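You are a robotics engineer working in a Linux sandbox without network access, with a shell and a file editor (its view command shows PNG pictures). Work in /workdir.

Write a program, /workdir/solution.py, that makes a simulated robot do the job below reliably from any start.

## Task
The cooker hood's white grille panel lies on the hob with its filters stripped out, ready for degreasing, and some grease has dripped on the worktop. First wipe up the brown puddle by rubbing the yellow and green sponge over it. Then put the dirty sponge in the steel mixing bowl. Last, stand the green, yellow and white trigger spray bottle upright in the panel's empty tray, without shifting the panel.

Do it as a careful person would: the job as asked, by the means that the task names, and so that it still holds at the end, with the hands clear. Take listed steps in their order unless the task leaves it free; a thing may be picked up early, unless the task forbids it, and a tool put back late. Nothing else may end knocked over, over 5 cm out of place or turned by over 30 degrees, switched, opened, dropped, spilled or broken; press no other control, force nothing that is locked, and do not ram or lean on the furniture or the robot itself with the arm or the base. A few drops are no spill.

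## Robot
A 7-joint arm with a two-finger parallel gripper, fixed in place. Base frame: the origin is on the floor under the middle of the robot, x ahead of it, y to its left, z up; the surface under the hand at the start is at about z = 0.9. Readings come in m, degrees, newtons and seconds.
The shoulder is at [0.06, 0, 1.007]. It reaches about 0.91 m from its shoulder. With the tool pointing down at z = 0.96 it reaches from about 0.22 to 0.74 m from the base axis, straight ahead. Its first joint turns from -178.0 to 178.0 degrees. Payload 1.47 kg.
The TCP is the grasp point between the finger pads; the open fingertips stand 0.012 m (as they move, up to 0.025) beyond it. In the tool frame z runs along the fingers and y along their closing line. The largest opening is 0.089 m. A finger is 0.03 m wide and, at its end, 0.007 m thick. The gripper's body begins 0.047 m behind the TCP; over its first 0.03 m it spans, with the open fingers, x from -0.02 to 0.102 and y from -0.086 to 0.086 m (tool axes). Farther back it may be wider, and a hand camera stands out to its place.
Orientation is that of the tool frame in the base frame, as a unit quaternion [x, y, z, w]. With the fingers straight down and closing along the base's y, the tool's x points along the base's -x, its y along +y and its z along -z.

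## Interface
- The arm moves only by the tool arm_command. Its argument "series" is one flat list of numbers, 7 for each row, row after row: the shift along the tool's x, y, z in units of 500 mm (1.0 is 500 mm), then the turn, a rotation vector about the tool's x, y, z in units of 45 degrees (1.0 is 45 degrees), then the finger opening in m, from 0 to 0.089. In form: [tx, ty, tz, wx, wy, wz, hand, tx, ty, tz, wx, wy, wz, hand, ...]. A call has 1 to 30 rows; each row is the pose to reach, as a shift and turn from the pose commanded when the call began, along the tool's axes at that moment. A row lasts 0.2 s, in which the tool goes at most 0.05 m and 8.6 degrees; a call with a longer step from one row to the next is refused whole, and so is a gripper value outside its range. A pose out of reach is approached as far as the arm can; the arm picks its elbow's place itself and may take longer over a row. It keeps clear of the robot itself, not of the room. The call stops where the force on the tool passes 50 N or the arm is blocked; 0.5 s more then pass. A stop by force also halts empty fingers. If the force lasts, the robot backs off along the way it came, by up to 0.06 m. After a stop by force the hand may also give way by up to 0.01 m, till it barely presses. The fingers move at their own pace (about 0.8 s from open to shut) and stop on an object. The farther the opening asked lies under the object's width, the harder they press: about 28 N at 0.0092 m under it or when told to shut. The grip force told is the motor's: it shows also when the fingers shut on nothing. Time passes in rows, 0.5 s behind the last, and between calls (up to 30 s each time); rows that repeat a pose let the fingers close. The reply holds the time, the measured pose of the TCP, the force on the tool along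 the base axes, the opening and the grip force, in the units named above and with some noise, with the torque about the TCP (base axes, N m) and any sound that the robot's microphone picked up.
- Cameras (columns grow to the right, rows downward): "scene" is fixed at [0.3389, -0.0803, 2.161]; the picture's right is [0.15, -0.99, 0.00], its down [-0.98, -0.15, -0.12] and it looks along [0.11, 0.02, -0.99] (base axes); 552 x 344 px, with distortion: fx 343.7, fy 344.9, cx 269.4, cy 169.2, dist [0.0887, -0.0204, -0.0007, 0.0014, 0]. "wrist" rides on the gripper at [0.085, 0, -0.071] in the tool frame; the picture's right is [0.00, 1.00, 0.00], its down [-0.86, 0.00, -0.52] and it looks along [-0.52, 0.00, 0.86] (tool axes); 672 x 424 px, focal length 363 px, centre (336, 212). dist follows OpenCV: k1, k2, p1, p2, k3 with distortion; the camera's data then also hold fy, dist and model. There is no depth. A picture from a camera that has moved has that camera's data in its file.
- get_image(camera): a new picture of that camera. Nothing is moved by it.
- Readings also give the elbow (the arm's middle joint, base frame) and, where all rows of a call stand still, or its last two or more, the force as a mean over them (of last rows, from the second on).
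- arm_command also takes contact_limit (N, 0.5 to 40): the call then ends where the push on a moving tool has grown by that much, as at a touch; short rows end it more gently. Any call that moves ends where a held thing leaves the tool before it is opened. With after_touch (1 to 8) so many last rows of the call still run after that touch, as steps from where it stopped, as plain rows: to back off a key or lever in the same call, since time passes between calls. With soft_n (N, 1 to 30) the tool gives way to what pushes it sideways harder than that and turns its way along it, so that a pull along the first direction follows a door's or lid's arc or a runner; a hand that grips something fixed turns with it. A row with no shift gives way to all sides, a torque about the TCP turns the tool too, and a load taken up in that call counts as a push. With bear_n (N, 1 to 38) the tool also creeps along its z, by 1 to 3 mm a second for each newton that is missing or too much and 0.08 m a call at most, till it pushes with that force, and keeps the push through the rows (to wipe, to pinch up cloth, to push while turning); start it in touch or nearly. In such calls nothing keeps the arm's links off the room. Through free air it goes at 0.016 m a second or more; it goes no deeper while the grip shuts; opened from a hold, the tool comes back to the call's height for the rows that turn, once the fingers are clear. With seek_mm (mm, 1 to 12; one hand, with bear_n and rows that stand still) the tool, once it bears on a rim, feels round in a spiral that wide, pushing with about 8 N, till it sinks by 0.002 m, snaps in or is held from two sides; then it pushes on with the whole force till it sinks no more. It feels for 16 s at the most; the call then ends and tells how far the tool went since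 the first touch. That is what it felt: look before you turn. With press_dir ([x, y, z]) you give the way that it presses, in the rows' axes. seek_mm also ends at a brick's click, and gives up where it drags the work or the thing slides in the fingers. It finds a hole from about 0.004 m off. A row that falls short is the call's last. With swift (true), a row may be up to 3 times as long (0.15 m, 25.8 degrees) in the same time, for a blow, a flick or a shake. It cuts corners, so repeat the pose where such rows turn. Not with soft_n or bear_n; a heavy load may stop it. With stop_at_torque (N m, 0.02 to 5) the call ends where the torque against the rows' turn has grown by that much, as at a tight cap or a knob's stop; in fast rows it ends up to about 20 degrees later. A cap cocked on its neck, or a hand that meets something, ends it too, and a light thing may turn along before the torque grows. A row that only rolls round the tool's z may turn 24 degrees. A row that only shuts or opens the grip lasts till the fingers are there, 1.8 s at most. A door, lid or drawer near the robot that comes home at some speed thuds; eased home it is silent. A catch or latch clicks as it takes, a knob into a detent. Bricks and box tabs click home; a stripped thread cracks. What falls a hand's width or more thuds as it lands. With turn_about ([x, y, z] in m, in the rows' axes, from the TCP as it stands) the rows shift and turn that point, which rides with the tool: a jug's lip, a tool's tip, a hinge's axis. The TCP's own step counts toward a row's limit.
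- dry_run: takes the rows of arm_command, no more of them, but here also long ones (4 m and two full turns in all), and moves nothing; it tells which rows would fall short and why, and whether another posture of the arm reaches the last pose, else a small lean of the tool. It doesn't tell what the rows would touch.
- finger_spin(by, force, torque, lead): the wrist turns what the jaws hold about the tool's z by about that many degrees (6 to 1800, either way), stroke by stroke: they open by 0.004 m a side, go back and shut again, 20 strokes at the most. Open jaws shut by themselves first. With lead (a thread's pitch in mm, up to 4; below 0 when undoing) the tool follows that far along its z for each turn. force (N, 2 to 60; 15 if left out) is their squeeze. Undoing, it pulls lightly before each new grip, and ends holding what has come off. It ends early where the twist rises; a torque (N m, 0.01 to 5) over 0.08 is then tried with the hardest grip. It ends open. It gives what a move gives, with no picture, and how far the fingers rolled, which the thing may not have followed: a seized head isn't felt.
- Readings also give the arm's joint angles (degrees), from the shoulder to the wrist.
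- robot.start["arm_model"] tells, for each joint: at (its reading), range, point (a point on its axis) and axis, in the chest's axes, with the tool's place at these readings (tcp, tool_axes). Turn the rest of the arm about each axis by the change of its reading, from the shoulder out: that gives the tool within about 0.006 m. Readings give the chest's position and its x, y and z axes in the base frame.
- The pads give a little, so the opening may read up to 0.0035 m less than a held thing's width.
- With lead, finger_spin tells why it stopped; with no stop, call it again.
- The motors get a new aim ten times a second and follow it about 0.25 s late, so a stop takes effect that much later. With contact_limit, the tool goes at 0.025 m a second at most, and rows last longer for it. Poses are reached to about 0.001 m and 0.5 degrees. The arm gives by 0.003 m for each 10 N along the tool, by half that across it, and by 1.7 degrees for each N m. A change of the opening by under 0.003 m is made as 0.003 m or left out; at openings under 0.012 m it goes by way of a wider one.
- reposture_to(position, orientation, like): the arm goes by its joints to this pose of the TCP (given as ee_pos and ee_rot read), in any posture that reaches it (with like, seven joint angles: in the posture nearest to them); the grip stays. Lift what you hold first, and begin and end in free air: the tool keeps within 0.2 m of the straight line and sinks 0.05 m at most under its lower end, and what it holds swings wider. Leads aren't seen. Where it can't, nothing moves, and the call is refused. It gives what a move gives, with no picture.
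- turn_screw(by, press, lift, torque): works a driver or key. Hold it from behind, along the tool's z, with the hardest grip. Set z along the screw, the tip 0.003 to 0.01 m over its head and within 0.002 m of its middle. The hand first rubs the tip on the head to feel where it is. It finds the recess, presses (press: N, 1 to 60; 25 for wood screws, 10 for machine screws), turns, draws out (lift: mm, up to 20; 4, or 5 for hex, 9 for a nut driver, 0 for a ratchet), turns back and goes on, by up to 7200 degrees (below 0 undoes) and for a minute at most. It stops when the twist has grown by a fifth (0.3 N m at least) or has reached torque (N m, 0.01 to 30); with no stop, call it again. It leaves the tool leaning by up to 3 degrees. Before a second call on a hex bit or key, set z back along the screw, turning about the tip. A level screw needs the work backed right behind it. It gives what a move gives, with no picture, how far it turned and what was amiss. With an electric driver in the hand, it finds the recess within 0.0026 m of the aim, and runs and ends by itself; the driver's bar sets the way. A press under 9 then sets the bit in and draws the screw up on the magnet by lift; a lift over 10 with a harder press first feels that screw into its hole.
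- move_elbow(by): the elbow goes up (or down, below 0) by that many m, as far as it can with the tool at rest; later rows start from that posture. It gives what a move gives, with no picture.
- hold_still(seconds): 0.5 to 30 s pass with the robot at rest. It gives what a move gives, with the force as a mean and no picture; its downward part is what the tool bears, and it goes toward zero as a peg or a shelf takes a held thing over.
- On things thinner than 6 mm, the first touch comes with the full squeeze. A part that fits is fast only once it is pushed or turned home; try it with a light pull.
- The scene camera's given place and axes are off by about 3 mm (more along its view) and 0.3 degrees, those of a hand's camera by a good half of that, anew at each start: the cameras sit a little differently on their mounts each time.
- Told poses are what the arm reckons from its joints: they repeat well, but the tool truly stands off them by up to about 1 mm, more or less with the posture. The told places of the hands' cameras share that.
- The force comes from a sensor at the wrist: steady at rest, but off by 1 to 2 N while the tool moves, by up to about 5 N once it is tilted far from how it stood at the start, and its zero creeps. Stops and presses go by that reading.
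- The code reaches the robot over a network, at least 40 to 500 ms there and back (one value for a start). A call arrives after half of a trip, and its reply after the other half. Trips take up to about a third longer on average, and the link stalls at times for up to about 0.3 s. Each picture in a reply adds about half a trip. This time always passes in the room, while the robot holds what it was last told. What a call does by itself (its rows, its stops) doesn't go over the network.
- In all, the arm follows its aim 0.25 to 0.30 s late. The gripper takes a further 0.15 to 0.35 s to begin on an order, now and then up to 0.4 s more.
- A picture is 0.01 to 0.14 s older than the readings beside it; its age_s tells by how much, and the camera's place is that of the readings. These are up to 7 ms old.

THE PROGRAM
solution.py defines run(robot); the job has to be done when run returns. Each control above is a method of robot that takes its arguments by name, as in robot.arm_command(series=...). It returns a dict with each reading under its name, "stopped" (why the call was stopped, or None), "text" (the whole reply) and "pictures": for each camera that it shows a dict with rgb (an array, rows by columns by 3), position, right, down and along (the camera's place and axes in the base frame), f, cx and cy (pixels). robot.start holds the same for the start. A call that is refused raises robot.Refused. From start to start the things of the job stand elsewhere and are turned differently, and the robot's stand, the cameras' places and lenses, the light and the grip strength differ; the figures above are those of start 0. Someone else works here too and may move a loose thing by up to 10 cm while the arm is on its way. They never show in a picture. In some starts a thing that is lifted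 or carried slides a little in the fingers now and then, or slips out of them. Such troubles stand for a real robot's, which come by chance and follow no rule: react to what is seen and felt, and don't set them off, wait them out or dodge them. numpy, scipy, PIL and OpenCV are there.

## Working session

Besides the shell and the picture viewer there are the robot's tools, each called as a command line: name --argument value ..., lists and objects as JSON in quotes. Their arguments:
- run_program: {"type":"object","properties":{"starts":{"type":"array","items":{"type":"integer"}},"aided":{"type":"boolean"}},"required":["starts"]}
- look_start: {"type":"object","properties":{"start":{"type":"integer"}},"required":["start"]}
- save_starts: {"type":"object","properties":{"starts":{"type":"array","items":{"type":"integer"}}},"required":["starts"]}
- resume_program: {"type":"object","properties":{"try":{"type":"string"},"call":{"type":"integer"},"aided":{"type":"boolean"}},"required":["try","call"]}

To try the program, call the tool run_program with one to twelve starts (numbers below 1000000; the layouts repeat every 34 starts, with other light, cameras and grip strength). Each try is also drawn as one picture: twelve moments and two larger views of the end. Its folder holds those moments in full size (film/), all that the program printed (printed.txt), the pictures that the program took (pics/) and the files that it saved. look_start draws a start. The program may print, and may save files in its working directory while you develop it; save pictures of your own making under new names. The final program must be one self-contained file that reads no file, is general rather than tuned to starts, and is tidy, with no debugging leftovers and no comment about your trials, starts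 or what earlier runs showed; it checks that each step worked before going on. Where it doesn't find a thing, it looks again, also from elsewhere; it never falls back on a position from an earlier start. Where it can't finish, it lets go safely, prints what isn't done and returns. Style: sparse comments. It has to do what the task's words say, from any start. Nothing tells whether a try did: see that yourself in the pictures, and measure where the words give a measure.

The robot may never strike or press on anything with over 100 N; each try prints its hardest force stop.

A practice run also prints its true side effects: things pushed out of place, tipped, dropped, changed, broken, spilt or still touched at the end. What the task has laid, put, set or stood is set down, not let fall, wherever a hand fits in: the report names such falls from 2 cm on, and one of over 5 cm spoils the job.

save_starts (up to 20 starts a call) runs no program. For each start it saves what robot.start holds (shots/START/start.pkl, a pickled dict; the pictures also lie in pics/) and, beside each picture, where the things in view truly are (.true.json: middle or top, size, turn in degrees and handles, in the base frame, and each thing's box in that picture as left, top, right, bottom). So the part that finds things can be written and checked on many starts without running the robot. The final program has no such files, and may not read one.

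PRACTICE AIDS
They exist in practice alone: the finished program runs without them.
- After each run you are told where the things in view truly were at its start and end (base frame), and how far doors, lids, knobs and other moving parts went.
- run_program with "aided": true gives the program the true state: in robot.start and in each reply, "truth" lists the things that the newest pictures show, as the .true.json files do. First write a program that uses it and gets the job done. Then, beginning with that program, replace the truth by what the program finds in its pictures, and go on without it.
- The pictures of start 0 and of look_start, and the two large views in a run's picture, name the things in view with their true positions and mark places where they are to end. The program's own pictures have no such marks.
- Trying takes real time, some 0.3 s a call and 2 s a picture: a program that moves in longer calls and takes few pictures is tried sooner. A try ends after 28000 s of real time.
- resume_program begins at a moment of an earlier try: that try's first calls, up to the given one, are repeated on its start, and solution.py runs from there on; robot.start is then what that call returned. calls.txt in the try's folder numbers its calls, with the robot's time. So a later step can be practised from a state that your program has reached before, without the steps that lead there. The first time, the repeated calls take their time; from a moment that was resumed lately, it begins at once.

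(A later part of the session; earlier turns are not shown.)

```bash
cd /workdir && cat src/c_model.py src/d_move.py
```

```text
# ---------------------------------------------------------------- models of the room and the arm

def box_distance(points, low, high):
    outside = np.maximum(np.asarray(low) - points, points - np.asarray(high))
    return np.linalg.norm(np.maximum(outside, 0), axis=-1) + np.minimum(outside.max(-1), 0)


def post_distance(points, centre, radius, low, high):
    radial = np.linalg.norm(points[..., :2] - centre[:2], axis=-1)
    return box_distance(np.stack([radial, points[..., 2]], -1), (-1, low), (radius, high))


@dataclass
class Room:
    """What the arm has to keep clear of. The fittings are given in the panel's frame."""
    panel: Panel
    wall: float = None
    bowl: np.ndarray = None
    bottle: Bottle = None

    FITTINGS = (((-0.212, -0.317, 0), (0.3, 0.262, TOP + 0.011)),        # hob
                ((-0.175, -0.285, 0), (0.3, 0.25, TRAY - 0.005)),        # knobs and pan supports
                ((0.187, -0.28, 0), (0.4, 0.28, TOP + 0.16)),            # the panel's flap
                ((0.2, -2, 0), (2, 2, 3)),                               # back wall with its racks
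                ((-0.15, -0.32, 1.58), (1, 0.32, 3)),                    # hood
                ((-0.05, -2, 1.42), (1, -0.3, 3)),                       # wall cupboards
                ((-0.05, 0.3, 1.42), (1, 2, 3)))

    def in_bowl(self, point):
        return self.bowl is not None and flat_distance(point, self.bowl) < BOWL_R - 0.04

    def floor_at(self, point):
        x, y, _ = self.panel.local(point)
        if abs(x) < 0.188 and abs(y) < 0.27:
            return TRAY
        return BOWL_FLOOR + 0.003 if self.in_bowl(point) else TOP

    def distances(self, points):
        local = self.panel.local(points)
        inset = box_distance(local[..., :2], (-0.188, -0.27), (0.188, 0.27))
        section = np.stack([inset, local[..., 2]], -1)
        found = {"floor": np.minimum(box_distance(local, (-0.52, -2, 0), (2, 2, TOP)),
                                     box_distance(section, (-1, TRAY - 0.008), (0, TRAY))),
                 "rim": box_distance(section, (-0.004, TRAY - 0.008), (0.002, TRAY_RIM)),
                 "fittings": np.min([box_distance(local, *box) for box in self.FITTINGS], 0)}
        if self.wall is not None:
            door = box_distance(local, (-0.45, -2, 0), (2, self.wall, 3))
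            handle = box_distance(local, (-0.43, -2, 1.05), (-0.29, self.wall + 0.052, 1.1))
            found["door"] = np.minimum(door, handle)
        if self.bowl is not None:
            offset = points - at_height(self.bowl, BOWL_RIM)
            radial = np.hypot(np.linalg.norm(offset[..., :2], axis=-1), np.minimum(offset[..., 2], 0))
            section = np.stack([radial, np.maximum(offset[..., 2], 0)], -1)
            found["bowl"] = box_distance(section, (BOWL_R - 0.006, -1), (BOWL_R + 0.003, 0))
            found["inside"] = box_distance(section, (-1, -1), (BOWL_R, 0))
        if self.bottle is not None:
            offset = points - self.bottle.foot
            along = offset @ self.bottle.axis
            radial = np.linalg.norm(offset - along[..., None] * self.bottle.axis, axis=-1)
            flat = np.stack([radial, along], -1)
            found["bottle"] = box_distance(flat, (-1, 0), (BOTTLE_R, 0.168))
            found["head"] = np.minimum(box_distance(flat, (-1, 0.188), (0.036, 0.239)),
                                       box_distance(flat, (-1, 0.22), (0.047, 0.239)))
        return found

    def gap(self, balls, ignore=()):
        """The least distance of each set of balls (x, y, z, radius) from the things in the room."""
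        found = self.distances(balls[..., :3])
        return np.min([d - balls[..., 3] for name, d in found.items() if name not in ignore], (0, -1))


def finger_tip(opening):
    """How far the fingertips stand beyond the TCP."""
    return np.sqrt(0.055 ** 2 - (opening / 2 - 0.009) ** 2) - 0.03


def hand_balls(opening):
    """Fingers, linkage, body and camera as balls in the tool frame."""
    tip = finger_tip(opening)
    finger = [(0.011, 0.004, 0.004, 0.004), (0.011, 0.004, 0.018, 0.004), (0.009, 0.006, 0.034, 0.006),
              (0.007, 0.011, 0.046, 0.008), (0.005, 0.026, 0.061, 0.009), (0.004, 0.029, 0.078, 0.011)]
    balls = [(a * x, b * (opening / 2 + y), tip - back, r)
             for x, y, back, r in finger for a in (-1, 1) for b in (-1, 1)]
    balls += [(x, y, -0.054, 0.007) for x in (-0.013, 0.013) for y in (-0.04, -0.02, 0, 0.02, 0.04)]
    balls += [(0, y, -0.075, 0.027) for y in (-0.024, 0, 0.024)]
    balls += [(0, y, -0.1, 0.033) for y in (-0.018, 0, 0.018)]
    balls += [(0, -0.012, -0.13, 0.037), (0, 0.012, -0.13, 0.037), (0, 0, -0.165, 0.04), (0, 0, -0.2, 0.043)]
    balls += [(0.091, y, -0.081, 0.014) for y in (-0.004, 0.004)]
    balls += [(0.07, 0, -0.097, 0.009), (0.05, 0, -0.11, 0.009)]
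    return np.array(balls)


def box_balls(size, radius=0.008):
    ticks = [np.linspace(radius - s / 2, s / 2 - radius, n) for s, n in zip(size, (4, 3, 2))]
    return np.array([(*point, radius) for point in product(*ticks)])


def placed(balls, poses):
    """Balls of the tool frame in the base frame, one set for each pose."""
    return np.array([np.column_stack([balls[:, :3] @ rotation.T + position, balls[:, 3]])
                     for position, rotation in poses])


def between(start, end, step=0.03, angle=0.2):
    """Poses along a straight move, without its start."""
    spin = Rotation.from_matrix(end[1] @ start[1].T).as_rotvec()
    count = int(np.ceil(max(np.linalg.norm(end[0] - start[0]) / step, np.linalg.norm(spin) / angle) - 1e-6))
    return [(start[0] + (end[0] - start[0]) * k, turn(spin, k) @ start[1])
            for k in np.linspace(0, 1, count + 1)[1:]]


def along(route, step=0.03, angle=0.2):
    return [route[0]] + [pose for a, b in zip(route, route[1:]) for pose in between(a, b, step, angle)]


def tool_axes(azimuth, dip):
    """The fingers point along the azimuth and dip below level, with the camera on top."""
    return turn(UP, azimuth) @ turn((0, 1, 0), dip) @ [[0.0, 0, 1], [0, -1, 0], [1, 0, 0]]


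def pointing_down(azimuth):
    """The fingers point down and the camera stands out toward the azimuth."""
    return tool_axes(azimuth, np.pi / 2)


class Kinematics:
    """The arm's geometry, worked for many postures at once. Angles are in radians."""

    def __init__(self, start):
        model = start["arm_model"]
        chest, origin = np.array(start["chest axes"]), np.array(start["chest position"])
        self.at, self.limits = np.radians(model["at"]), np.radians(model["range"]).T
        self.points = np.array(model["point"]) @ chest + origin
        self.axes = np.array([unit(a) for a in model["axis"]]) @ chest
        self.tcp = np.array(start["ee_pos"])
        self.tool = Rotation.from_quat(start["ee_rot"]).as_matrix()
        self.cross = np.cross(np.eye(3), self.axes[:, None])
        self.shoulder = self.points[1]

    def forward(self, q):
        """Points and axes of the joints, and position and rotation of the tool."""
        rotation, shift = np.tile(np.eye(3), (len(q), 1, 1)), np.zeros((len(q), 3))
        points, axes = [], []
        for k, angle in enumerate((q - self.at).T[:, :, None, None]):
            points.append(rotation @ self.points[k] + shift)
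            axes.append(rotation @ self.axes[k])
            cross = self.cross[k]
            rotation = rotation @ (np.eye(3) + np.sin(angle) * cross + (1 - np.cos(angle)) * (cross @ cross))
            shift = points[k] - rotation @ self.points[k]
        return np.stack(points, 1), np.stack(axes, 1), rotation @ self.tcp + shift, rotation @ self.tool

    def solve(self, pose, q, rounds):
        """Moves each posture as little as it can to the pose; also tells which ones get there."""
        for _ in range(rounds + 1):
            points, axes, position, rotation = self.forward(q)
            spin = Rotation.from_matrix(pose[1] @ rotation.transpose(0, 2, 1)).as_rotvec()
            error = np.hstack([pose[0] - position, 0.3 * spin])
            reached = np.linalg.norm(error, axis=1) < 5e-4
            if reached.all():
                break
            slopes = np.concatenate([np.cross(axes, position[:, None] - points), 0.3 * axes], 2)
            normal = slopes.transpose(0, 2, 1) @ slopes + 1e-4 * np.eye(6)
            change = (slopes @ np.linalg.solve(normal, error[..., None]))[..., 0]
            change /= np.maximum(1, np.abs(change).max(1, keepdims=True) / 0.4)
            q = np.clip(q + change, *self.limits)
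        return q, reached

    def postures(self, pose, current):
        """A spread of postures that reach the pose."""
        bearing = np.arctan2(pose[0][1], pose[0][0] - self.shoulder[0])
        seeds = [current] + [(bearing - swing, 0.0, swing, 1.8, twist, bend, roll)
                             for swing in (-0.6, 0.6) for twist in (-2.2, -1.1, 0, 1.1, 2.2)
                             for bend in (0.3, 1.2) for roll in (-2, 0, 2)]
        q, reached = self.solve(pose, np.array(seeds), 25)
        return q[reached]

    def link_balls(self, q):
        points, axes, position, rotation = self.forward(q)
        elbow, wrist, back = points[:, 3], points[:, 5], -rotation[:, :, 2]
        balls = [(position + 0.24 * back, 0.047), (position + 0.285 * back, 0.047), (wrist, 0.052),
                 (wrist + 0.05 * axes[:, 5], 0.05), (wrist - 0.055 * axes[:, 5], 0.05), (elbow, 0.09)]
        balls += [(wrist - back * axes[:, 4] - aside * axes[:, 5], r) for back, aside, r in
                  ((0.06, 0.07, 0.042), (0.12, 0.05, 0.042), (0.17, 0.01, 0.055), (0.23, 0, 0.058), (0.29, 0, 0.06))]
        return np.stack([np.column_stack([centre, np.full(len(q), r)]) for centre, r in balls], 1)

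    def ease(self, q):
        """From 0 to 1: how far a posture is from joint limits, an awkward elbow or a flipped wrist."""
        margin = np.minimum(q - self.limits[0], self.limits[1] - q).min(1)
        rise = self.forward(q)[0][:, 3, 2] - self.shoulder[2]
        return np.clip(np.min([margin / 0.45, (q[:, 3] - 0.35) / 0.5, (2.85 - q[:, 3]) / 0.3, (q[:, 5] + 0.9) / 0.35,
                               (rise - 0.03) / 0.15, (2.2 - np.abs(q[:, 0])) / 0.6], 0), 0, 1)


# ---------------------------------------------------------------- moving

def shifted(pose, shift):
    return pose[0] + shift, pose[1]


def raised(pose, z):
    return at_height(pose[0], z), pose[1]


def backed(pose, distance):
    return shifted(pose, -distance * pose[1][:, 2])


def straight_ways(here, goal):
    """Routes from one pose to another: direct or over a height, rolling either way round."""
    top = max(here[0][2], goal[0][2])
    for a, b in [(here, goal)] + [(raised(here, top + lift), raised(goal, top + lift))
                                  for lift in (0, 0.05, 0.1, 0.16)]:
        yield [here, a, b, goal]
        if angle_between(a[1], b[1]) > 1.5:
            halfway = turn(Rotation.from_matrix(b[1] @ a[1].T).as_rotvec(), 0.5) @ a[1]
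            yield [here, a, ((a[0] + b[0]) / 2, halfway @ turn(UP, np.pi)), b, goal]


class Arm:
    def __init__(self, robot):
        self.robot, self.state = robot, robot.start
        self.kinematics = Kinematics(robot.start)
        self.opening = OPEN
        self.load = np.zeros((0, 4))        # the held thing, as balls in the tool frame

    @property
    def pose(self):
        return np.array(self.state["ee_pos"]), Rotation.from_quat(self.state["ee_rot"]).as_matrix()

    @property
    def joints(self):
        return np.radians(self.state["joint angles"])

    def follow(self, *route, step=0.04, **options):
        """Moves along straight legs; tells whether the tool got through them unstopped."""
        poses = along([self.pose, *route], step, min(0.14, step * 4))[1:]
        for first in range(0, len(poses), 29):
            position, rotation = self.pose
            rows = [[*(rotation.T @ (p - position) / 0.5),
                     *(Rotation.from_matrix(rotation.T @ r).as_rotvec() / (np.pi / 4)), self.opening]
                    for p, r in poses[first:first + 29]]
            if first + 29 >= len(poses) and not options:
                rows.append(rows[-1])
            self.state = self.robot.arm_command(series=[float(v) for row in rows for v in row], **options)
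            if self.state["stopped"]:
                return False
        return flat_distance(self.pose[0], route[-1][0]) < 0.015

    def reposture(self, pose, like):
        self.state = self.robot.reposture_to(
            position=pose[0].tolist(), orientation=Rotation.from_matrix(pose[1]).as_quat().tolist(),
            like=np.degrees(like).tolist())
        return not self.state["stopped"]

    def grip(self, opening):
        self.opening = opening
        self.state = self.robot.arm_command(series=[0.0] * 6 + [float(opening)])

    def hand_gap(self, route, room, opening=None, ignore=()):
        balls = np.vstack([hand_balls(self.opening if opening is None else opening), self.load])
        return room.gap(placed(balls, along(route)), ignore)

    def trace(self, route, q, room):
        """Follows a route from each posture. Gives the end postures and a merit, 0 where it fails."""
        merit = np.ones(len(q))
        for pose in along(route, 0.05, 0.25):
            if not merit.any():
                break
            q, reached = self.kinematics.solve(pose, q, 6)
            space = (room.gap(self.kinematics.link_balls(q)) - 0.005) / 0.035
            merit = np.maximum(np.min([merit, space, self.kinematics.ease(q), reached], 0), 0)
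        return q, merit

    def merit(self, route, room):
        """How well the best posture follows the route."""
        q = self.kinematics.postures(route[0], self.joints)
        return self.trace(route, q, room)[1].max(initial=0)

    def sweep_is_clear(self, start, end, room, margin):
        count = int(np.abs(end - start).max() / 0.08) + 2
        q = start + (end - start) * np.linspace(0, 1, count)[:, None]
        _, _, position, rotation = self.kinematics.forward(q)
        hand = placed(np.vstack([hand_balls(self.opening), self.load]), zip(position, rotation))
        gaps = np.minimum(room.gap(hand), room.gap(self.kinematics.link_balls(q)))
        return gaps.min() >= min(margin, gaps[0], gaps[-1]) - 0.002

    def go_to(self, route, room):
        """Brings the tool to the start of a route, in a posture that can follow the rest of it."""
        here, goal = self.pose, route[0]
        wanted = self.merit(route, room)
        if wanted <= 0:
            raise Trouble("a pose is out of reach")
        ends = self.hand_gap([here], room)[0], self.hand_gap([goal], room)[0]
        for way in straight_ways(here, goal):
            if self.hand_gap(way, room).min() < min(0.025, *ends) - 0.002:
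                continue
            q, passable = self.trace(way, self.joints[None], room)
            if passable[0] > 0 and self.trace(route, q, room)[1][0] >= 0.6 * wanted:
                return self.follow(*way[1:])
        for lift, drop in sorted(product((0, 0.06, 0.14, 0.22), (0, 0.08, 0.16)), key=sum):
            start, end = shifted(here, lift * UP), shifted(goal, drop * UP)
            if any(self.hand_gap(leg, room).min() < min(0.01, *ends) - 0.002 for leg in ([here, start], [end, goal])):
                continue
            first, passable = self.trace([here, start], self.joints[None], room)
            if lift and passable[0] <= 0:
                continue
            q = self.kinematics.postures(end, first[0])
            merit = self.trace([end] + route, q, room)[1]
            for k in np.argsort(0.1 * np.abs(q - first).max(1) - merit)[:8]:
                if merit[k] >= 0.5 * wanted and self.sweep_is_clear(first[0], q[k], room, 0.05):
                    if lift and not self.follow(start):
                        return False
                    try:
                        return self.reposture(end, q[k]) and (not drop or self.follow(goal))
                    except self.robot.Refused:
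                        continue
        raise Trouble("there is no free way to a pose")
```

```bash
cd /workdir && head -c 29000 src/e_job.py
```

```text
# ---------------------------------------------------------------- the job

@dataclass
class Hold:
    """A grasp of the bottle's body, in the bottle's axes. Unrolled, the camera is toward the head."""
    height: float
    azimuth: float
    dip: float
    roll: float
    opening: float

    def pose(self, bottle):
        place = self.height * UP - STAND_OFF * heading(self.azimuth)
        rotation = tool_axes(self.azimuth, self.dip) @ turn(UP, self.roll)
        return bottle.foot + bottle.axes @ place, bottle.axes @ rotation

    def approach(self, bottle):
        distances = (0.2, 0.07, 0) if bottle.upright else (0.075, 0)
        return [backed(self.pose(bottle), distance) for distance in distances]

    def load(self):
        """The bottle as balls in the tool frame."""
        position, rotation = self.pose(Bottle(np.zeros(3), UP))
        return np.array([(*(height * UP - position) @ rotation, radius) for height, radius in
                         ((0.03, 0.031), (0.07, 0.03), (0.11, 0.03), (0.15, 0.03), (0.21, 0.045))])


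class Job:
    def __init__(self, robot):
        self.robot, self.arm = robot, Arm(robot)
        self.casts = {camera: colour_cast(picture) for camera, picture in robot.start["pictures"].items()}
        self.room = self.puddle = self.sponge = None
        self.wiped = False
        self.tare = None        # the upward force read with the empty hand at the bottle

    # ---- looking

    def picture(self, camera):
        return self.robot.get_image(camera=camera)["pictures"][camera]

    def look(self, camera):
        return View(self.picture(camera), self.casts[camera])

    def bearing(self, point):
        offset = point - self.arm.kinematics.shoulder
        return np.arctan2(offset[1], offset[0])

    def twist(self, pose):
        """How far a downward hand is turned from having its camera outward."""
        return angle_between(pointing_down(self.bearing(pose[0])), pose[1])

    def survey(self):
        """Finds the panel, the door, the bowl and the puddle, swinging the raised hand about if need be."""
        pictures = dict(self.robot.start["pictures"])
        for bearing in (0.0, 0.6, -0.5, 0.2, None):
            views = [View(pictures[camera], self.casts[camera]) for camera in ("scene", "wrist")]
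            panel = self.room.panel if self.room else find_panel(views[0]) or find_panel(views[1])
            if panel:
                if not self.room:
                    self.room = Room(panel)
                    self.casts = {camera: colour_cast(pictures[camera], panel) for camera in pictures}
                    views = [View(pictures[camera], self.casts[camera]) for camera in ("scene", "wrist")]
                for view in views:
                    self.note_bowl(view)
                self.room.wall = self.room.wall or find_wall(views[0], panel)
                self.room.bottle = self.room.bottle or find_bottle(views[0], self.room.floor_at)
                seen = [find_puddle(view, panel, self.room.bowl) for view in views] + [self.puddle]
                self.puddle = max((p for p in seen if p is not None), key=len, default=None)
                if self.room.bowl is not None and self.puddle is not None:
                    return
            if bearing is not None:
                self.swing_round(bearing)
                pictures = {camera: self.picture(camera) for camera in pictures}
        raise Trouble("the panel, the bowl or the puddle was not found")

    def swing_round(self, bearing):
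        pose = at_height(0.42 * heading(bearing), 1.25), tool_axes(bearing, 0.9)
        kinematics, joints = self.arm.kinematics, self.arm.joints
        q = kinematics.postures(pose, joints)
        self.arm.reposture(pose, q[np.argmax(kinematics.ease(q) - 0.2 * np.abs(q - joints).max(1))])

    def note_bowl(self, view):
        bowl = find_bowl(view, self.room.panel)
        if bowl is not None:
            self.room.bowl = bowl

    def look_closely(self, find, point, distance, views=2):
        """Points the hand's camera at a place, from several sides, until the thing shows."""
        arm = self.arm
        for aside in (0, 0.5, -0.5):
            for dip, extra in product((1.0, 0.7, 0.45), (0, 0.08)):
                rotation = tool_axes(self.bearing(point) + aside, dip)
                pose = point - rotation @ (unit((-0.38, 0, 0.92)) * (distance + extra) + CAMERA), rotation
                if arm.hand_gap([pose], self.room)[0] > 0.03 and arm.merit([pose], self.room) > 0.3:
                    arm.go_to([pose], self.room)
                    found, views = find(self.look("wrist"), self.room.floor_at), views - 1
                    if found or not views:
                        return found
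                    break
        return None

    def search(self, find, hint):
        """Looks for a thing from overhead, then with the hand's camera all over the worktop."""
        places = [self.room.panel.world((x, y, TOP)) for x, y in
                  ((-0.33, 0.3), (-0.33, -0.05), (-0.1, -0.46), (-0.33, -0.42), (-0.05, 0), (-0.3, 0.55), (0, 0.38))]
        if hint is not None:
            places = sorted([hint, *places], key=lambda place: flat_distance(place, hint))
        for place in places:
            found = find(self.look("scene"), self.room.floor_at) or self.look_closely(find, place, 0.38, 1)
            if found:
                return found
        return None

    # ---- the sponge

    def holds_sponge(self):
        if self.sponge and self.arm.state["gripper_force"] < 2.5:
            self.let_go(OPEN)
        return bool(self.sponge)

    def let_go(self, opening):
        self.arm.grip(opening)
        self.sponge, self.arm.load = None, np.zeros((0, 4))

    def sponge_grasp(self, sponge):
        """A grasp from straight above with room for the hand: its route and the opening."""
        arm, options = self.arm, []
        rise = 0.13 if self.room.in_bowl(sponge.centre) else 0.075
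        for spare, flip in product((0.026, 0.014), (0, np.pi)):
            opening = sponge.size[1] + spare
            grasp = sponge.centre + UP * (sponge.size[2] / 2 + 0.001), pointing_down(sponge.yaw + flip)
            route = [shifted(grasp, rise * UP), grasp]
            gap = arm.hand_gap(route, self.room, opening, ignore=("floor", "inside")).min()
            merit = arm.merit(route, self.room) if gap > 0.008 else 0
            if merit > 0.25:
                turning = 0.2 * self.twist(grasp) + 0.05 * angle_between(arm.pose[1], grasp[1])
                options.append((merit + min(gap, 0.02) * 20 + spare * 10 - turning, route, opening))
        return max(options, key=lambda option: option[0])[1:] if options else None

    def open_worktop(self, point, margin):
        """Whether the worktop is bare for this far round a point."""
        gap = self.room.gap(np.array([[*at_height(point, TOP + 0.005), 0]]), ignore=("floor",))
        return (self.room.panel.local(point)[0] > margin - 0.49 and gap > margin
                and flat_distance(point, self.room.bowl) > BOWL_R + margin)

    def drag_sponge(self, sponge):
        """Slides a sponge that is too far off or hemmed in to an open place, with closed fingertips."""
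        arm, room = self.arm, self.room
        top, puddle = sponge.centre + UP * sponge.size[2] / 2, self.puddle.mean(0)
        places = [room.panel.world((x, y, top[2])) for x in np.arange(-0.4, -0.25, 0.02)
                  for y in np.arange(-0.5, 0.5, 0.02)]
        places = [p for p in places if self.open_worktop(p, 0.085) and flat_distance(p, top) > 0.03
                  and 0.3 < flat_distance(p, arm.kinematics.shoulder) < 0.61]
        places.sort(key=lambda p: flat_distance(p, top) + 0.5 * max(0, 0.11 - flat_distance(p, puddle)))
        for place in places[:40:4]:
            slide = [(p + (0, 0, 0.012 - sponge.size[2] / 2), turn(UP, sponge.yaw)) for p in (top, place)]
            gaps = room.gap(placed(box_balls(sponge.size), along(slide, 0.01)), ignore=("floor",))
            if gaps.min() < min(gaps[0], 0.005) - 0.003:
                continue
            for dip, aside in product((1.4, 1.15, 0.9, 0.7, 0.5), (0, 0.6, -0.6, 1.3, -1.3, 2.2, -2.2)):
                rotation = tool_axes(self.bearing(top) + aside, dip)
                edge = rotation @ (-0.008, 0, finger_tip(0.004))
                route = [(p - edge, rotation) for p in (top + 0.04 * UP, top - 0.006 * UP, place - 0.006 * UP)]
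                if arm.hand_gap(route, room, 0.004).min() > 0.01 and arm.merit(route, room) > 0.2:
                    arm.grip(0.004)
                    if arm.go_to(route, room):
                        arm.follow(shifted(route[1], -0.008 * UP), step=0.01, contact_limit=4)
                    z = arm.pose[0][2]
                    if arm.state["stopped"] and abs(z - route[1][0][2]) < 0.016:
                        arm.follow(raised(route[2], z), step=0.012, bear_n=5, press_dir=(-rotation[2]).tolist())
                    arm.follow(shifted(arm.pose, 0.06 * UP))
                    return place
        raise Trouble("the sponge lies where the hand cannot take it")

    def take_sponge(self, sponge, route, opening):
        arm, (hover, grasp) = self.arm, route
        arm.opening, near = opening, shifted(grasp, 0.03 * UP)
        if arm.go_to(route, self.room) and arm.follow(near) and arm.follow(grasp, contact_limit=4):
            arm.grip(0.66 * sponge.size[1])
            arm.follow(near)
            if arm.state["gripper_force"] > 4:
                self.sponge = sponge
                arm.load = box_balls(sponge.size) + (0, 0, 0.003 + sponge.size[2] / 2, 0)
                return not self.room.in_bowl(sponge.centre) or arm.follow(hover)
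            arm.follow(grasp, contact_limit=3)
            arm.grip(opening)
        arm.follow(raised(arm.pose, hover[0][2]))
        return False

    def pick_sponge(self):
        arm, sponge, hint = self.arm, None, None
        for _ in range(10):
            self.note_bowl(self.look("scene"))
            sponge = sponge or self.search(find_sponge, hint)
            if not sponge:
                raise Trouble("the sponge was not found")
            hint, seen, grasp = sponge.centre, None, self.sponge_grasp(sponge)
            if grasp:
                arm.opening = grasp[1]
                arm.go_to(grasp[0], self.room)
                seen = find_sponge(self.look("wrist"), self.room.floor_at)
            seen = seen or self.look_closely(find_sponge, hint, 0.25)
            if not seen or flat_distance(seen.centre, hint) > 0.025:
                sponge = seen
                continue
            sponge, grasp = None, self.sponge_grasp(seen)
            if not grasp:
                hint = self.drag_sponge(seen)
            elif self.take_sponge(seen, *grasp) and self.holds_sponge():
                return
        raise Trouble("the sponge could not be picked up")

    # ---- wiping

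    def grease_left(self):
        """Looks past the held sponge at the puddle's place and gives the points that are still brown."""
        arm, middle, poses = self.arm, self.puddle.mean(0), []
        for azimuth, side in product(np.radians(np.arange(0, 360, 15)), (-1, 1)):
            rotation = pointing_down(azimuth)
            pose = at_height(middle + rotation @ (0.01, 0.16 * side, 0), TOP + 0.19), rotation
            if self.twist(pose) < 1.9:
                cost = angle_between(arm.pose[1], rotation) + 2 * flat_distance(arm.pose[0], pose[0])
                poses.append((cost + 0.3 * self.twist(pose) + 3 * (not self.open_worktop(pose[0], 0.06)), pose))
        tried = []
        for _, pose in sorted(poses, key=lambda option: option[0]):
            if len(tried) == 4 or any(flat_distance(pose[0], other) < 0.1 for other in tried):
                continue
            if arm.hand_gap([pose], self.room)[0] > 0.02 and arm.merit([pose], self.room) > 0.5:
                tried.append(pose[0])
                arm.go_to([pose], self.room)
                if not self.holds_sponge():
                    return None
                grease = find_grease(self.look("wrist"), self.puddle, self.room)
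                if grease is not None:
                    return grease
        return self.puddle

    def rub_plan(self, grease):
        """Lanes over the grease, to and fro, at the turn of the hand that covers most of it."""
        arm, (length, width, height), plans = self.arm, self.sponge.size, []
        balls = np.vstack([hand_balls(arm.opening), arm.load])
        for azimuth in self.room.panel.yaw + np.radians(np.arange(0, 360, 15)):
            axes, rotation = turn(UP, azimuth), pointing_down(azimuth)
            local = grease @ axes
            low, high = local.min(0), local.max(0)
            inset = min(0.12 * width, (high[1] - low[1]) / 2)
            count = int(np.ceil((high[1] - low[1] - 2 * inset) / (0.36 * width))) + 1
            xs = np.arange(low[0] - 0.025, high[0] + 0.03, 0.005)
            route, covered, travel = [], np.zeros(len(grease), bool), 0
            for y in np.linspace(low[1] + inset, high[1] - inset, count):
                poses = [(axes @ (x, y, TOP + height + 0.003), rotation) for x in xs]
                free = np.flatnonzero(self.room.gap(placed(balls, poses), ignore=("floor",)) > 0.014)
                if len(free) > 3 and np.ptp(free) < len(free):
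                    route += [poses[free[-1]], poses[free[0]], poses[free[-1]]]
                    travel += len(free) / len(xs) / count
                    covered |= ((np.abs(local[:, 1] - y) < 0.35 * width) & (local[:, 0] > xs[free[0]] - 0.35 * length)
                                & (local[:, 0] < xs[free[-1]] + 0.35 * length))
            if route and arm.hand_gap(route, self.room, ignore=("floor",)).min() > 0.01:
                turning = 0.05 * angle_between(arm.pose[1], rotation) + 0.5 * max(0, self.twist(route[0]) - 1.6)
                plans.append((5 * covered.mean() + travel - turning, route))
        for _, route in sorted(plans, key=lambda plan: -plan[0]):
            if arm.merit([shifted(route[0], 0.03 * UP)] + route, self.room) > 0.3:
                return route
        raise Trouble("the puddle cannot be reached")

    def rub(self, grease):
        """Tells whether the sponge went over all its lanes."""
        arm = self.arm
        self.note_bowl(self.look("scene"))
        route = self.rub_plan(grease)
        if not arm.go_to([shifted(route[0], 0.03 * UP)] + route, self.room) or not self.holds_sponge():
            return False
        arm.follow(shifted(route[0], -0.01 * UP), step=0.01, contact_limit=3)
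        going = arm.pose[0][2] < route[0][0][2] + 0.028
        for first in range(1, len(route), 3):
            strokes = [raised(pose, arm.pose[0][2]) for pose in route[first:first + 3]]
            going = going and self.holds_sponge() and arm.follow(*strokes, step=0.016, bear_n=5)
        arm.follow(shifted(arm.pose, 0.04 * UP))
        return going

    def wipe(self):
        rubs = 0
        for _ in range(10):
            if not self.holds_sponge():
                self.pick_sponge()
            grease = self.grease_left()
            if grease is None:
                continue
            if not len(grease) and self.wiped:
                return
            if rubs == 4:
                break
            if len(grease) and grease is not self.puddle:
                self.puddle = np.vstack([self.puddle, grease]) if self.wiped else grease
            rubs += self.rub(grease if len(grease) else self.puddle)
            self.wiped = self.wiped or rubs > 0
        raise Trouble("some grease is left")

    # ---- the bowl

    def bowl_route(self):
        arm, bowl, height, routes = self.arm, self.room.bowl, self.sponge.size[2], []
        for azimuth in self.bearing(bowl) + np.radians(np.arange(-100, 101, 20)):
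            low = at_height(bowl - 0.018 * heading(azimuth), BOWL_FLOOR + height), pointing_down(azimuth)
            routes.append([raised(low, BOWL_RIM + height + 0.03), low])
        routes.sort(key=lambda route: angle_between(arm.pose[1], route[0][1]) + 0.9 * self.twist(route[0]))
        for route in routes:
            if (arm.hand_gap(route, self.room, ignore=("bowl", "inside", "floor")).min() > 0.02
                    and arm.merit(route, self.room) > 0.3):
                return route
        raise Trouble("the bowl is out of reach")

    def sponge_is_in_bowl(self):
        for camera in ("wrist", "scene"):
            view = self.look(camera)
            self.note_bowl(view)
            grid = plane(self.room.bowl, BOWL_FLOOR + 0.03, 0.09, 0.003)
            inside = np.linalg.norm(grid[..., :2] - self.room.bowl[:2], axis=2) < 0.09
            if view.sample(view.scourer | view.foam, grid)[inside].sum() * 0.003 ** 2 > 0.0012:
                return True
        return False

    def put_sponge_in_bowl(self):
        arm = self.arm
        for _ in range(6):
            if not self.holds_sponge():
                self.pick_sponge()
            self.note_bowl(self.look("scene"))
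            aimed, (above, low) = self.room.bowl, self.bowl_route()
            if not arm.go_to([above, low], self.room) or not self.holds_sponge():
                continue
            self.note_bowl(self.look("scene"))
            if flat_distance(aimed, self.room.bowl) > 0.012:
                continue
            arm.follow(shifted(low, -0.008 * UP), contact_limit=2.5)
            if self.holds_sponge() and arm.pose[0][2] > low[0][2] + 0.035:
                arm.follow(above)
                self.grease_left()
                continue
            self.let_go(0.075)
            arm.follow(raised(above, BOWL_RIM + 0.15))
            if self.sponge_is_in_bowl():
                return
        raise Trouble("the sponge is not in the bowl")

    # ---- the bottle

    def holds_for(self, bottle):
        """The grasps that leave room for the hand, with their scores, best first.
        A standing bottle is taken low down with the camera underneath, away from the trigger."""
        room, options = replace(self.room, bottle=bottle), []
        if bottle.upright:
            ahead, best_height, best_dip = self.bearing(bottle.foot), 0.06, 0.5
            kinds = product((0.07, 0.085, 0.1, 0.12, 0.14), range(-60, 61, 10), (14, 23, 32, 40), (180,))
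        else:
            ahead, best_height, best_dip = 0, 0.09, 0.2
            kinds = [(height, aside, dip, roll) for height in (0.07, 0.095, 0.125) for aside in range(-30, 31, 10)
                     for roll, dips in ((0, range(-36, 13, 8)), (180, range(8, 41, 8))) for dip in dips]
        for (height, *angles), opening in product(kinds, (OPEN, 0.077)):
            aside, dip, roll = np.radians(angles)
            hold = Hold(height, ahead + aside, dip, roll, opening)
            route = hold.approach(bottle)
            gap = self.arm.hand_gap(route, room, opening, ignore=("bottle", "head", "floor")).min()
            if gap > 0.004:
                found = room.distances(placed(hand_balls(opening), route[-1:])[0, :, :3])
                own = min((found[name] - hand_balls(opening)[:, 3]).min() for name in ("bottle", "head", "floor"))
                if not bottle.upright:
                    own = min(own, self.arm.hand_gap(route[-1:], room, 2 * BOTTLE_R, ignore=("bottle",))[0])
                gap = min(gap, 3 * own + 0.002)
            if gap > 0.004:
                cost = (15 * (OPEN - opening) + 0.2 * abs(aside) + 0.6 * abs(dip - best_dip)
                        + (14 if bottle.upright else 5) * abs(height - best_height))
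                options.append((min(gap, 0.02) / 0.02 - cost, hold))
        return sorted(options, key=lambda option: -option[0])

    def tray_routes(self, bottle, hold):
        """Ways to lower the upright bottle into the tray and to back off from it."""
        centre = self.room.panel.centre
        skew = hold.azimuth - self.bearing(bottle.foot) if bottle.upright else 0.2
        for short, aside in product((0, 0.04, 0.08), (skew / 2, skew, -0.35, 0.35)):
            spot = centre - short * heading(self.bearing(centre))
            azimuth = self.bearing(spot) + aside
            stood = replace(hold, azimuth=azimuth).pose(Bottle(spot, UP))
            route = [shifted(stood, 0.035 * UP), stood, shifted(stood, 0.06 * UP - 0.12 * heading(azimuth))]
            if self.arm.hand_gap(route, self.room, OPEN, ignore=("bottle", "head")).min() > 0.012:
                yield route

    def laying_routes(self, bottle, hold):
        """Ways to lay a fallen bottle down nearer to the robot, for a better grasp."""
        panel = self.room.panel
        for side, y in product((1, -1), (0.15, 0.25, 0.05, 0.35)):
            axis, middle = panel.axes @ (0, side, 0), panel.world((-0.33, y, TOP + BOTTLE_R))
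            if not bottle.upright and all(self.open_worktop(middle + k * axis, 0.06) for k in (-0.1, 0, 0.14)):
                laid = hold.pose(Bottle(middle - 0.1 * axis, axis))
                route = [shifted(laid, 0.05 * UP), laid, backed(laid, 0.1)]
                if self.arm.hand_gap(route, self.room, OPEN, ignore=("bottle", "head", "floor")).min() > 0.015:
                    yield route

    def lift_route(self, bottle, hold, goal):
        """A standing bottle stays low as far as the hob; a lying one comes up and nearer, to be turned."""
        grasp = hold.pose(bottle)
        if not bottle.upright:
            near = self.arm.kinematics.shoulder + 0.52 * heading(self.bearing(grasp[0]))
            return [shifted(grasp, 0.02 * UP), shifted(backed(grasp, 0.075), 0.02 * UP),
                    (at_height(near, 1.13), grasp[1])]
        way = along([raised(grasp, grasp[0][2] + 0.025), raised(goal, grasp[0][2] + 0.025)], 0.01)
        gaps = self.room.gap(placed(hold.load(), way), ignore=("floor", "door", "bottle", "head"))
        near = np.flatnonzero(gaps < 0.035)
        edge = way[max(near[0] - 1, 0) if len(near) else 0]
        return [way[0], edge, raised(edge, goal[0][2])]

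    def bottle_plan(self, bottle):
        """The best grasp from which the arm also gets to the tray, or else nearer: it and its route there."""
        arm, room, best = self.arm, replace(self.room, bottle=None), None
        holds = self.holds_for(bottle)
        for routes in (self.tray_routes, self.laying_routes):
            for score, hold in holds:
                if best and score + 0.6 < best[0]:
                    break
                approach = hold.approach(bottle)
                bound = min(0.7, arm.merit(approach, room))
                for onward in routes(bottle, hold):
                    if bound <= 0 or (best and score + bound < best[0] + 0.1):
                        break
                    route = approach + self.lift_route(bottle, hold, onward[0])
                    merit = min(bound, *(arm.merit(leg, room) for leg in
                                         ([route + onward] if bottle.upright else [onward, route])))
                    if merit > 0 and (not best or score + merit > best[0]):
                        best = score + merit, hold, onward
                    if merit > 0.4:
                        break
            if best:
                return best[1:]
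        raise Trouble("the bottle is where the hand cannot take it")

    def note_bottle(self, view, floor_at):
        room, bottle = self.room, find_bottle(view, floor_at)
        wall = find_wall(view, room.panel) if view.axes[2, 2] < -0.6 else None
        if wall and abs(wall - (room.wall or wall)) < 0.025:
            room.wall = wall
        room.bottle = bottle or room.bottle
        return bottle

    def see_bottle(self):
        return self.note_bottle(self.look("wrist"), self.room.floor_at)

    def close_in(self, bottle, hold):
        """Comes up to the bottle in stages, aiming anew at each. Gives it as last seen, or backs off."""
        arm, way_back, stages = self.arm, [], len(hold.approach(bottle)) - 1
        for stage in range(stages):
            way_back.insert(0, arm.pose)
            seen = self.see_bottle() or (stage > 0 and bottle)
            if not seen or seen.axis @ bottle.axis < 0.98 or np.linalg.norm(seen.middle - bottle.middle) > 0.02:
                break
            bottle, route = seen, hold.approach(seen)[stage:]
            if arm.hand_gap(route, self.room, ignore=("bottle", "head", "floor")).min() < 0.001:
                break
            if not arm.follow(*route[:2], **({"contact_limit": 3} if len(route) == 2 else {})):
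                break
        else:
            return bottle
        arm.follow(*way_back)
        return None

    def bears_bottle(self):
        return self.tare is not None and self.tare - self.arm.state["contact_force"][2] > 2.2

    def slide(self, hold):
        """How far the upright bottle has slid down in the fingers."""
        view, (position, rotation) = self.look("wrist"), self.arm.pose
        foot = position + STAND_OFF * unit(at_height(rotation[:, 2], 0)) - hold.height * UP
        shapes = Silhouettes(view, [morph(view.greenish, cv2.MORPH_CLOSE, 8), view.yellow], np.ones_like(view.teal), 0)
        return max(np.arange(0, 0.1, 0.003), key=lambda slide: band_overlap(shapes, foot - slide * UP, UP))

    def move_upright(self, hold, goal, **options):
        """Carries the bottle level at the goal's height, making up for its sliding in the fingers."""
        arm = self.arm
        for _ in range(3):
            z = goal[0][2] + self.slide(hold)
            if arm.follow(raised(arm.pose, z), step=0.018) and arm.follow(raised(goal, z), step=0.018, **options):
                return True
            if arm.state["gripper_force"] < 5 and not self.bears_bottle():
                break
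        return False

    def carry_bottle(self, bottle, hold, onward):
        """Lifts the bottle and sets it down at the route's goal; tells whether it got there in the hand."""
        arm, (above, goal, _) = self.arm, onward
        self.tare = arm.state["contact_force"][2]
        arm.grip(2 * BOTTLE_R - 0.009)
        if arm.state["gripper_force"] < 5 or arm.state["gripper_width"] > 0.064:
            return False
        arm.load, lift = hold.load(), self.lift_route(bottle, hold, above)
        self.room.bottle = None
        if bottle.upright:
            way = along([lift[-1], above], 0.01)
            gaps = self.room.gap(placed(arm.load, way), ignore=("floor", "fittings"))
            inside = way[min(np.argmin(gaps) + 4, len(way) - 1)]
            arrived = (self.move_upright(hold, lift[1]) and self.move_upright(hold, inside, contact_limit=3)
                       and self.move_upright(hold, above))
        else:
            try:
                arrived = arm.follow(*lift, step=0.02) and arm.go_to(onward, self.room)
            except Trouble:
                arm.follow(*lift[::-1], step=0.02)
                raise
        return arrived and self.set_bottle_down(goal)

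    def set_bottle_down(self, goal):
        """Lowers the bottle until part of its weight is taken; tells whether it is still gripped then."""
        arm, hanging = self.arm, self.arm.state["contact_force"][2]
        for _ in range(3):
            arm.follow(shifted(goal, -0.015 * UP), step=0.01, contact_limit=3)
            if not arm.state["stopped"] or arm.state["contact_force"][2] > hanging + 0.8:
                break
        gripped = arm.state["gripper_force"] > 5
        if arm.pose[0][2] > goal[0][2] + 0.015 and abs(goal[1][2, 2]) < 0.7:
            # Bring the fingers back down beside the body, from under the trigger.
            arm.grip(2 * BOTTLE_R + 0.005)
            arm.follow(goal, step=0.01, contact_limit=7)
        return gripped

    def stand_bottle_in_tray(self):
        arm, room, set_down = self.arm, self.room, False
        hint = room.bottle.middle if room.bottle else room.panel.world((-0.1, -0.46, TOP))
        for attempt in range(10):
            self.note_bowl(self.look("scene"))
            bottle = (attempt > 0 and self.see_bottle()) or self.search(find_bottle, hint)
            if not bottle:
                raise Trouble("the bottle was not found")
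            room.bottle, (x, y, z) = bottle, room.panel.local(bottle.foot)
            if set_down and bottle.upright and z > TOP + 0.03 and abs(x) < 0.14 and abs(y) < 0.22:
                return
            if not bottle.upright or room.wall is None:
                bottle = self.look_closely(self.note_bottle, bottle.middle, 0.3) or bottle
            hint, (hold, onward) = bottle.middle, self.bottle_plan(bottle)
            arm.opening = hold.opening
            route = hold.approach(bottle) + self.lift_route(bottle, hold, onward[0])
            bottle = arm.go_to(route + onward if bottle.upright else route, room) and self.close_in(bottle, hold)
            if bottle:
                set_down = self.carry_bottle(bottle, hold, onward)
                self.release(onward[-1] if set_down else None)
                hint = arm.pose[0] + 0.11 * arm.pose[1][:, 2] - 0.05 * UP
        raise Troubl
```

```bash
cd /workdir && tail -c +28800 src/e_job.py; echo ------; cat src/z_debug.py; cat lg.sh sh.sh ed.py; cat t_slip.py t_bottle.py; ./build.sh; ls runs | tail -5
```

```text
n = self.carry_bottle(bottle, hold, onward)
                self.release(onward[-1] if set_down else None)
                hint = arm.pose[0] + 0.11 * arm.pose[1][:, 2] - 0.05 * UP
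        raise Trouble("the bottle does not stand in the tray")

    # ---- giving way

    def release(self, back=None):
        """Sets down whatever is still held or hangs on the fingers, opens the hand and backs it off."""
        arm = self.arm
        for _ in range(3):
            if not back and (self.bears_bottle() or len(arm.load) and arm.state["gripper_force"] > 2.5):
                arm.follow(raised(arm.pose, TOP + 0.025), contact_limit=3)
            self.let_go(OPEN)
            if self.bears_bottle():
                arm.follow(shifted(arm.pose, -0.015 * UP), step=0.005, contact_limit=7)
            z, away = arm.pose[0][2], backed(arm.pose, 0.11)
            arm.follow(raised(backed(arm.pose, 0.035), z), back or raised(away, max(away[0][2], z) + 0.01), step=0.02)
            if not self.bears_bottle():
                break
            back = None
        self.tare = None

    def withdraw(self, keep_sponge):
        """Frees the hand and raises it over the worktop's front."""
        with suppress(Trouble, self.robot.Refused):
            if len(self.arm.load) and not (keep_sponge and self.sponge):
                self.release()
            place = self.room.panel.world((-0.33, 0.15, 1.18))
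            self.arm.go_to([(place, pointing_down(self.bearing(place)))], self.room)


def run(robot):
    job = Job(robot)
    try:
        job.survey()
    except (Trouble, robot.Refused) as trouble:
        print(f"Nothing is done: {trouble}.")
        return
    for name, step in (("wiping up the puddle", job.wipe),
                       ("putting the sponge in the bowl", job.put_sponge_in_bowl),
                       ("standing the bottle in the tray", job.stand_bottle_in_tray)):
        for last_try in (False, True):
            try:
                step()
                break
            except (Trouble, robot.Refused) as trouble:
                job.withdraw(keep_sponge=step == job.wipe or not last_try)
                if last_try:
                    print(f"Not done: {name}; {trouble}.")
------


import time as _time, traceback as _tb
_run = run
class _Spy:
    def __init__(s, r):
        s.r = r; s.start = r.start; s.Refused = r.Refused; s.t = _time.process_time(); s.n = 0
    def __getattr__(s, name):
        f = getattr(s.r, name)
        def g(**kw):
            dt = _time.process_time() - s.t; s.n += 1
            who = '>'.join(x.name for x in _tb.extract_stack()[:-1] if x.name not in ('run', '_run', '<module>', 'follow', 'look'))[-70:]
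            try: l = f(**kw)
            except s.Refused as e:
                s.log.append(f'{s.n} REFUSED {name} {e} ' + str({k: np.round(v, 3).tolist() for k, v in kw.items() if k != 'series'})); raise
            o = {k: v for k, v in kw.items() if k not in ('series', 'position', 'orientation', 'like', 'press_dir')}
            if 'like' in kw and np.abs(np.array(kw['like']) - l['joint angles']).max() > 15: o['OTHER POSTURE'] = np.round(kw['like']).tolist()
            if 'ee_pos' in l:
                x = {k: v for k, v in l.items() if k not in s.start and k not in ('truth', 'pictures', 'mean force') and 'allow' not in k and 'stopped' not in k}
                s.log.append(f"{s.n} t{l['time_s']} c{dt:.1f} {name[:5]} {who.split('>')[-1]} n{len(kw.get('series', [])) // 7} {o or ''} p{np.round(l['ee_pos'], 3).tolist()} F{l['contact_force']} M{l['moment']} w{l['gripper_width']} g{l['gripper_force']} q{np.round(l['joint angles']).astype(int).tolist()} {(l['stopped'] or '')[:110]} {x or ''}".replace(', ', ','))
            else: s.log.append(f"{s.n} c{dt:.1f} img {kw.get('camera')} {who.split('>')[-1]}")
            s.t = _time.process_time()
            return l
        return g
def _wrap(name):
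    f = globals()[name]
    def g(*a, **k):
        r = f(*a, **k)
        with np.printoptions(precision=3, suppress=True):
            _Spy.log.append(f'      {name} -> ' + (f'{len(r)} pts' if isinstance(r, np.ndarray) and r.ndim == 2 else str(r).replace('array', '').replace('np.float64', '').replace('np.float32', '')))
        return r
    globals()[name] = g
for _n in [k for k in list(globals()) if k.startswith('find_')]: _wrap(_n)
def _ti(s, m):
    Exception.__init__(s, m); _Spy.log.append('TROUBLE ' + m + ' ' + '>'.join(x.name for x in _tb.extract_stack()[-5:-1]))
Trouble.__init__ = _ti
def run(robot):
    _Spy.log = []
    try: _run(_Spy(robot))
    except Exception:
        _Spy.log.append(_tb.format_exc()); print('EXC', _tb.format_exc()[-200:])
    open('log.txt', 'w').write('\n'.join(_Spy.log) + '\n')
#!/bin/bash
# events in logs of a run
for d in runs/$1_*; do echo "== $d $(grep -c . $d/log.txt) lines"; grep -n 'left the tool\|REFUSED\|TROUBLE\|OTHER\|Error\|out of reach\|blocked\|passed' $d/log.txt | cut -c1-${2:-230}; done
#!/bin/bash
# short log from the first line matching $2
awk "/$2/{f=1} f" runs/$1/log.txt | grep -v 'find_bowl\| img \|find_wall' | sed 's/arm_c //; s/ M\[[^]]*\]//; s/; the commanded.*//; s/the force on the tool changed by as much as was asked/touch/; s/{.contact_limit.: [0-9.]*}/CL/; s/(\[/[/g; s/\])/]/g; s/  */ /g' | cut -c1-${3:-170}
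def sub(path, old, new):
    s=open(path).read(); assert s.count(old)==1,(path,old,s.count(old)); open(path,'w').write(s.replace(old,new))
def cut(path, a, b, new):
    s=open(path).read(); i=s.index(a); j=s.index(b,i) if b else len(s); open(path,'w').write(s[:i]+new+s[j:])
J='src/e_job.py';M='src/d_move.py';C='src/c_model.py';S='src/b_see.py';H='src/a_head.py'


import zlib
def _bottle_only(robot):
    rng = np.random.default_rng(zlib.crc32(np.asarray(robot.start["pictures"]["scene"]["rgb"]).tobytes()))
    job = Job(robot); job.survey()
    arm = job.arm; real = arm.follow; done = []
    def follow(*route, step=0.04, **o):
        if step == 0.018 and not done:
            done.append(1)
            poses = along([arm.pose, *route], step, 0.07)[1:]
            side = np.array([job.room.panel.local(p)[1] for p, _ in poses])
            y = rng.uniform(-0.37, -0.2)
            k = max(int(np.argmax(side > y)), 4)
            if k > 14: real(*poses[:k - 8], step=0.0181); poses = poses[k - 8:]; k = 8
            position, rotation = arm.pose
            rows = [[*(rotation.T @ (p - position) / 0.5), *(Rotation.from_matrix(rotation.T @ r).as_rotvec() / (np.pi / 4)),
                     0.063 if k - 2 <= i < k else 0.04] for i, (p, r) in enumerate(poses[:k + 2])]
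            arm.state = robot.arm_command(series=[float(v) for row in rows for v in row])
            print('slip at', round(y, 3), arm.state["gripper_width"], arm.state["gripper_force"], arm.state["contact_force"])
            return False
        return real(*route, step=step, **o)
    arm.follow = follow
    for last in (False, True):
        try:
            job.stand_bottle_in_tray(); break
        except (Trouble, robot.Refused) as t:
            print('trouble', t); job.withdraw(False)
_run = _bottle_only


_sl = Job.slide
def _slide(self, hold):
    s = _sl(self, hold); _Spy.log.append(f'      slide {s:.3f} {hold.height} {np.degrees(hold.dip):.0f}'); return s
Job.slide = _slide
def _bottle_only(robot):
    job = Job(robot); job.survey()
    for last in (False, True):
        try:
            job.stand_bottle_in_tray(); break
        except (Trouble, robot.Refused) as t:
            print('trouble', t); job.withdraw(False)
_run = _bottle_only
018_start10
018_start22
018_start29
018_start33
018_start8
```

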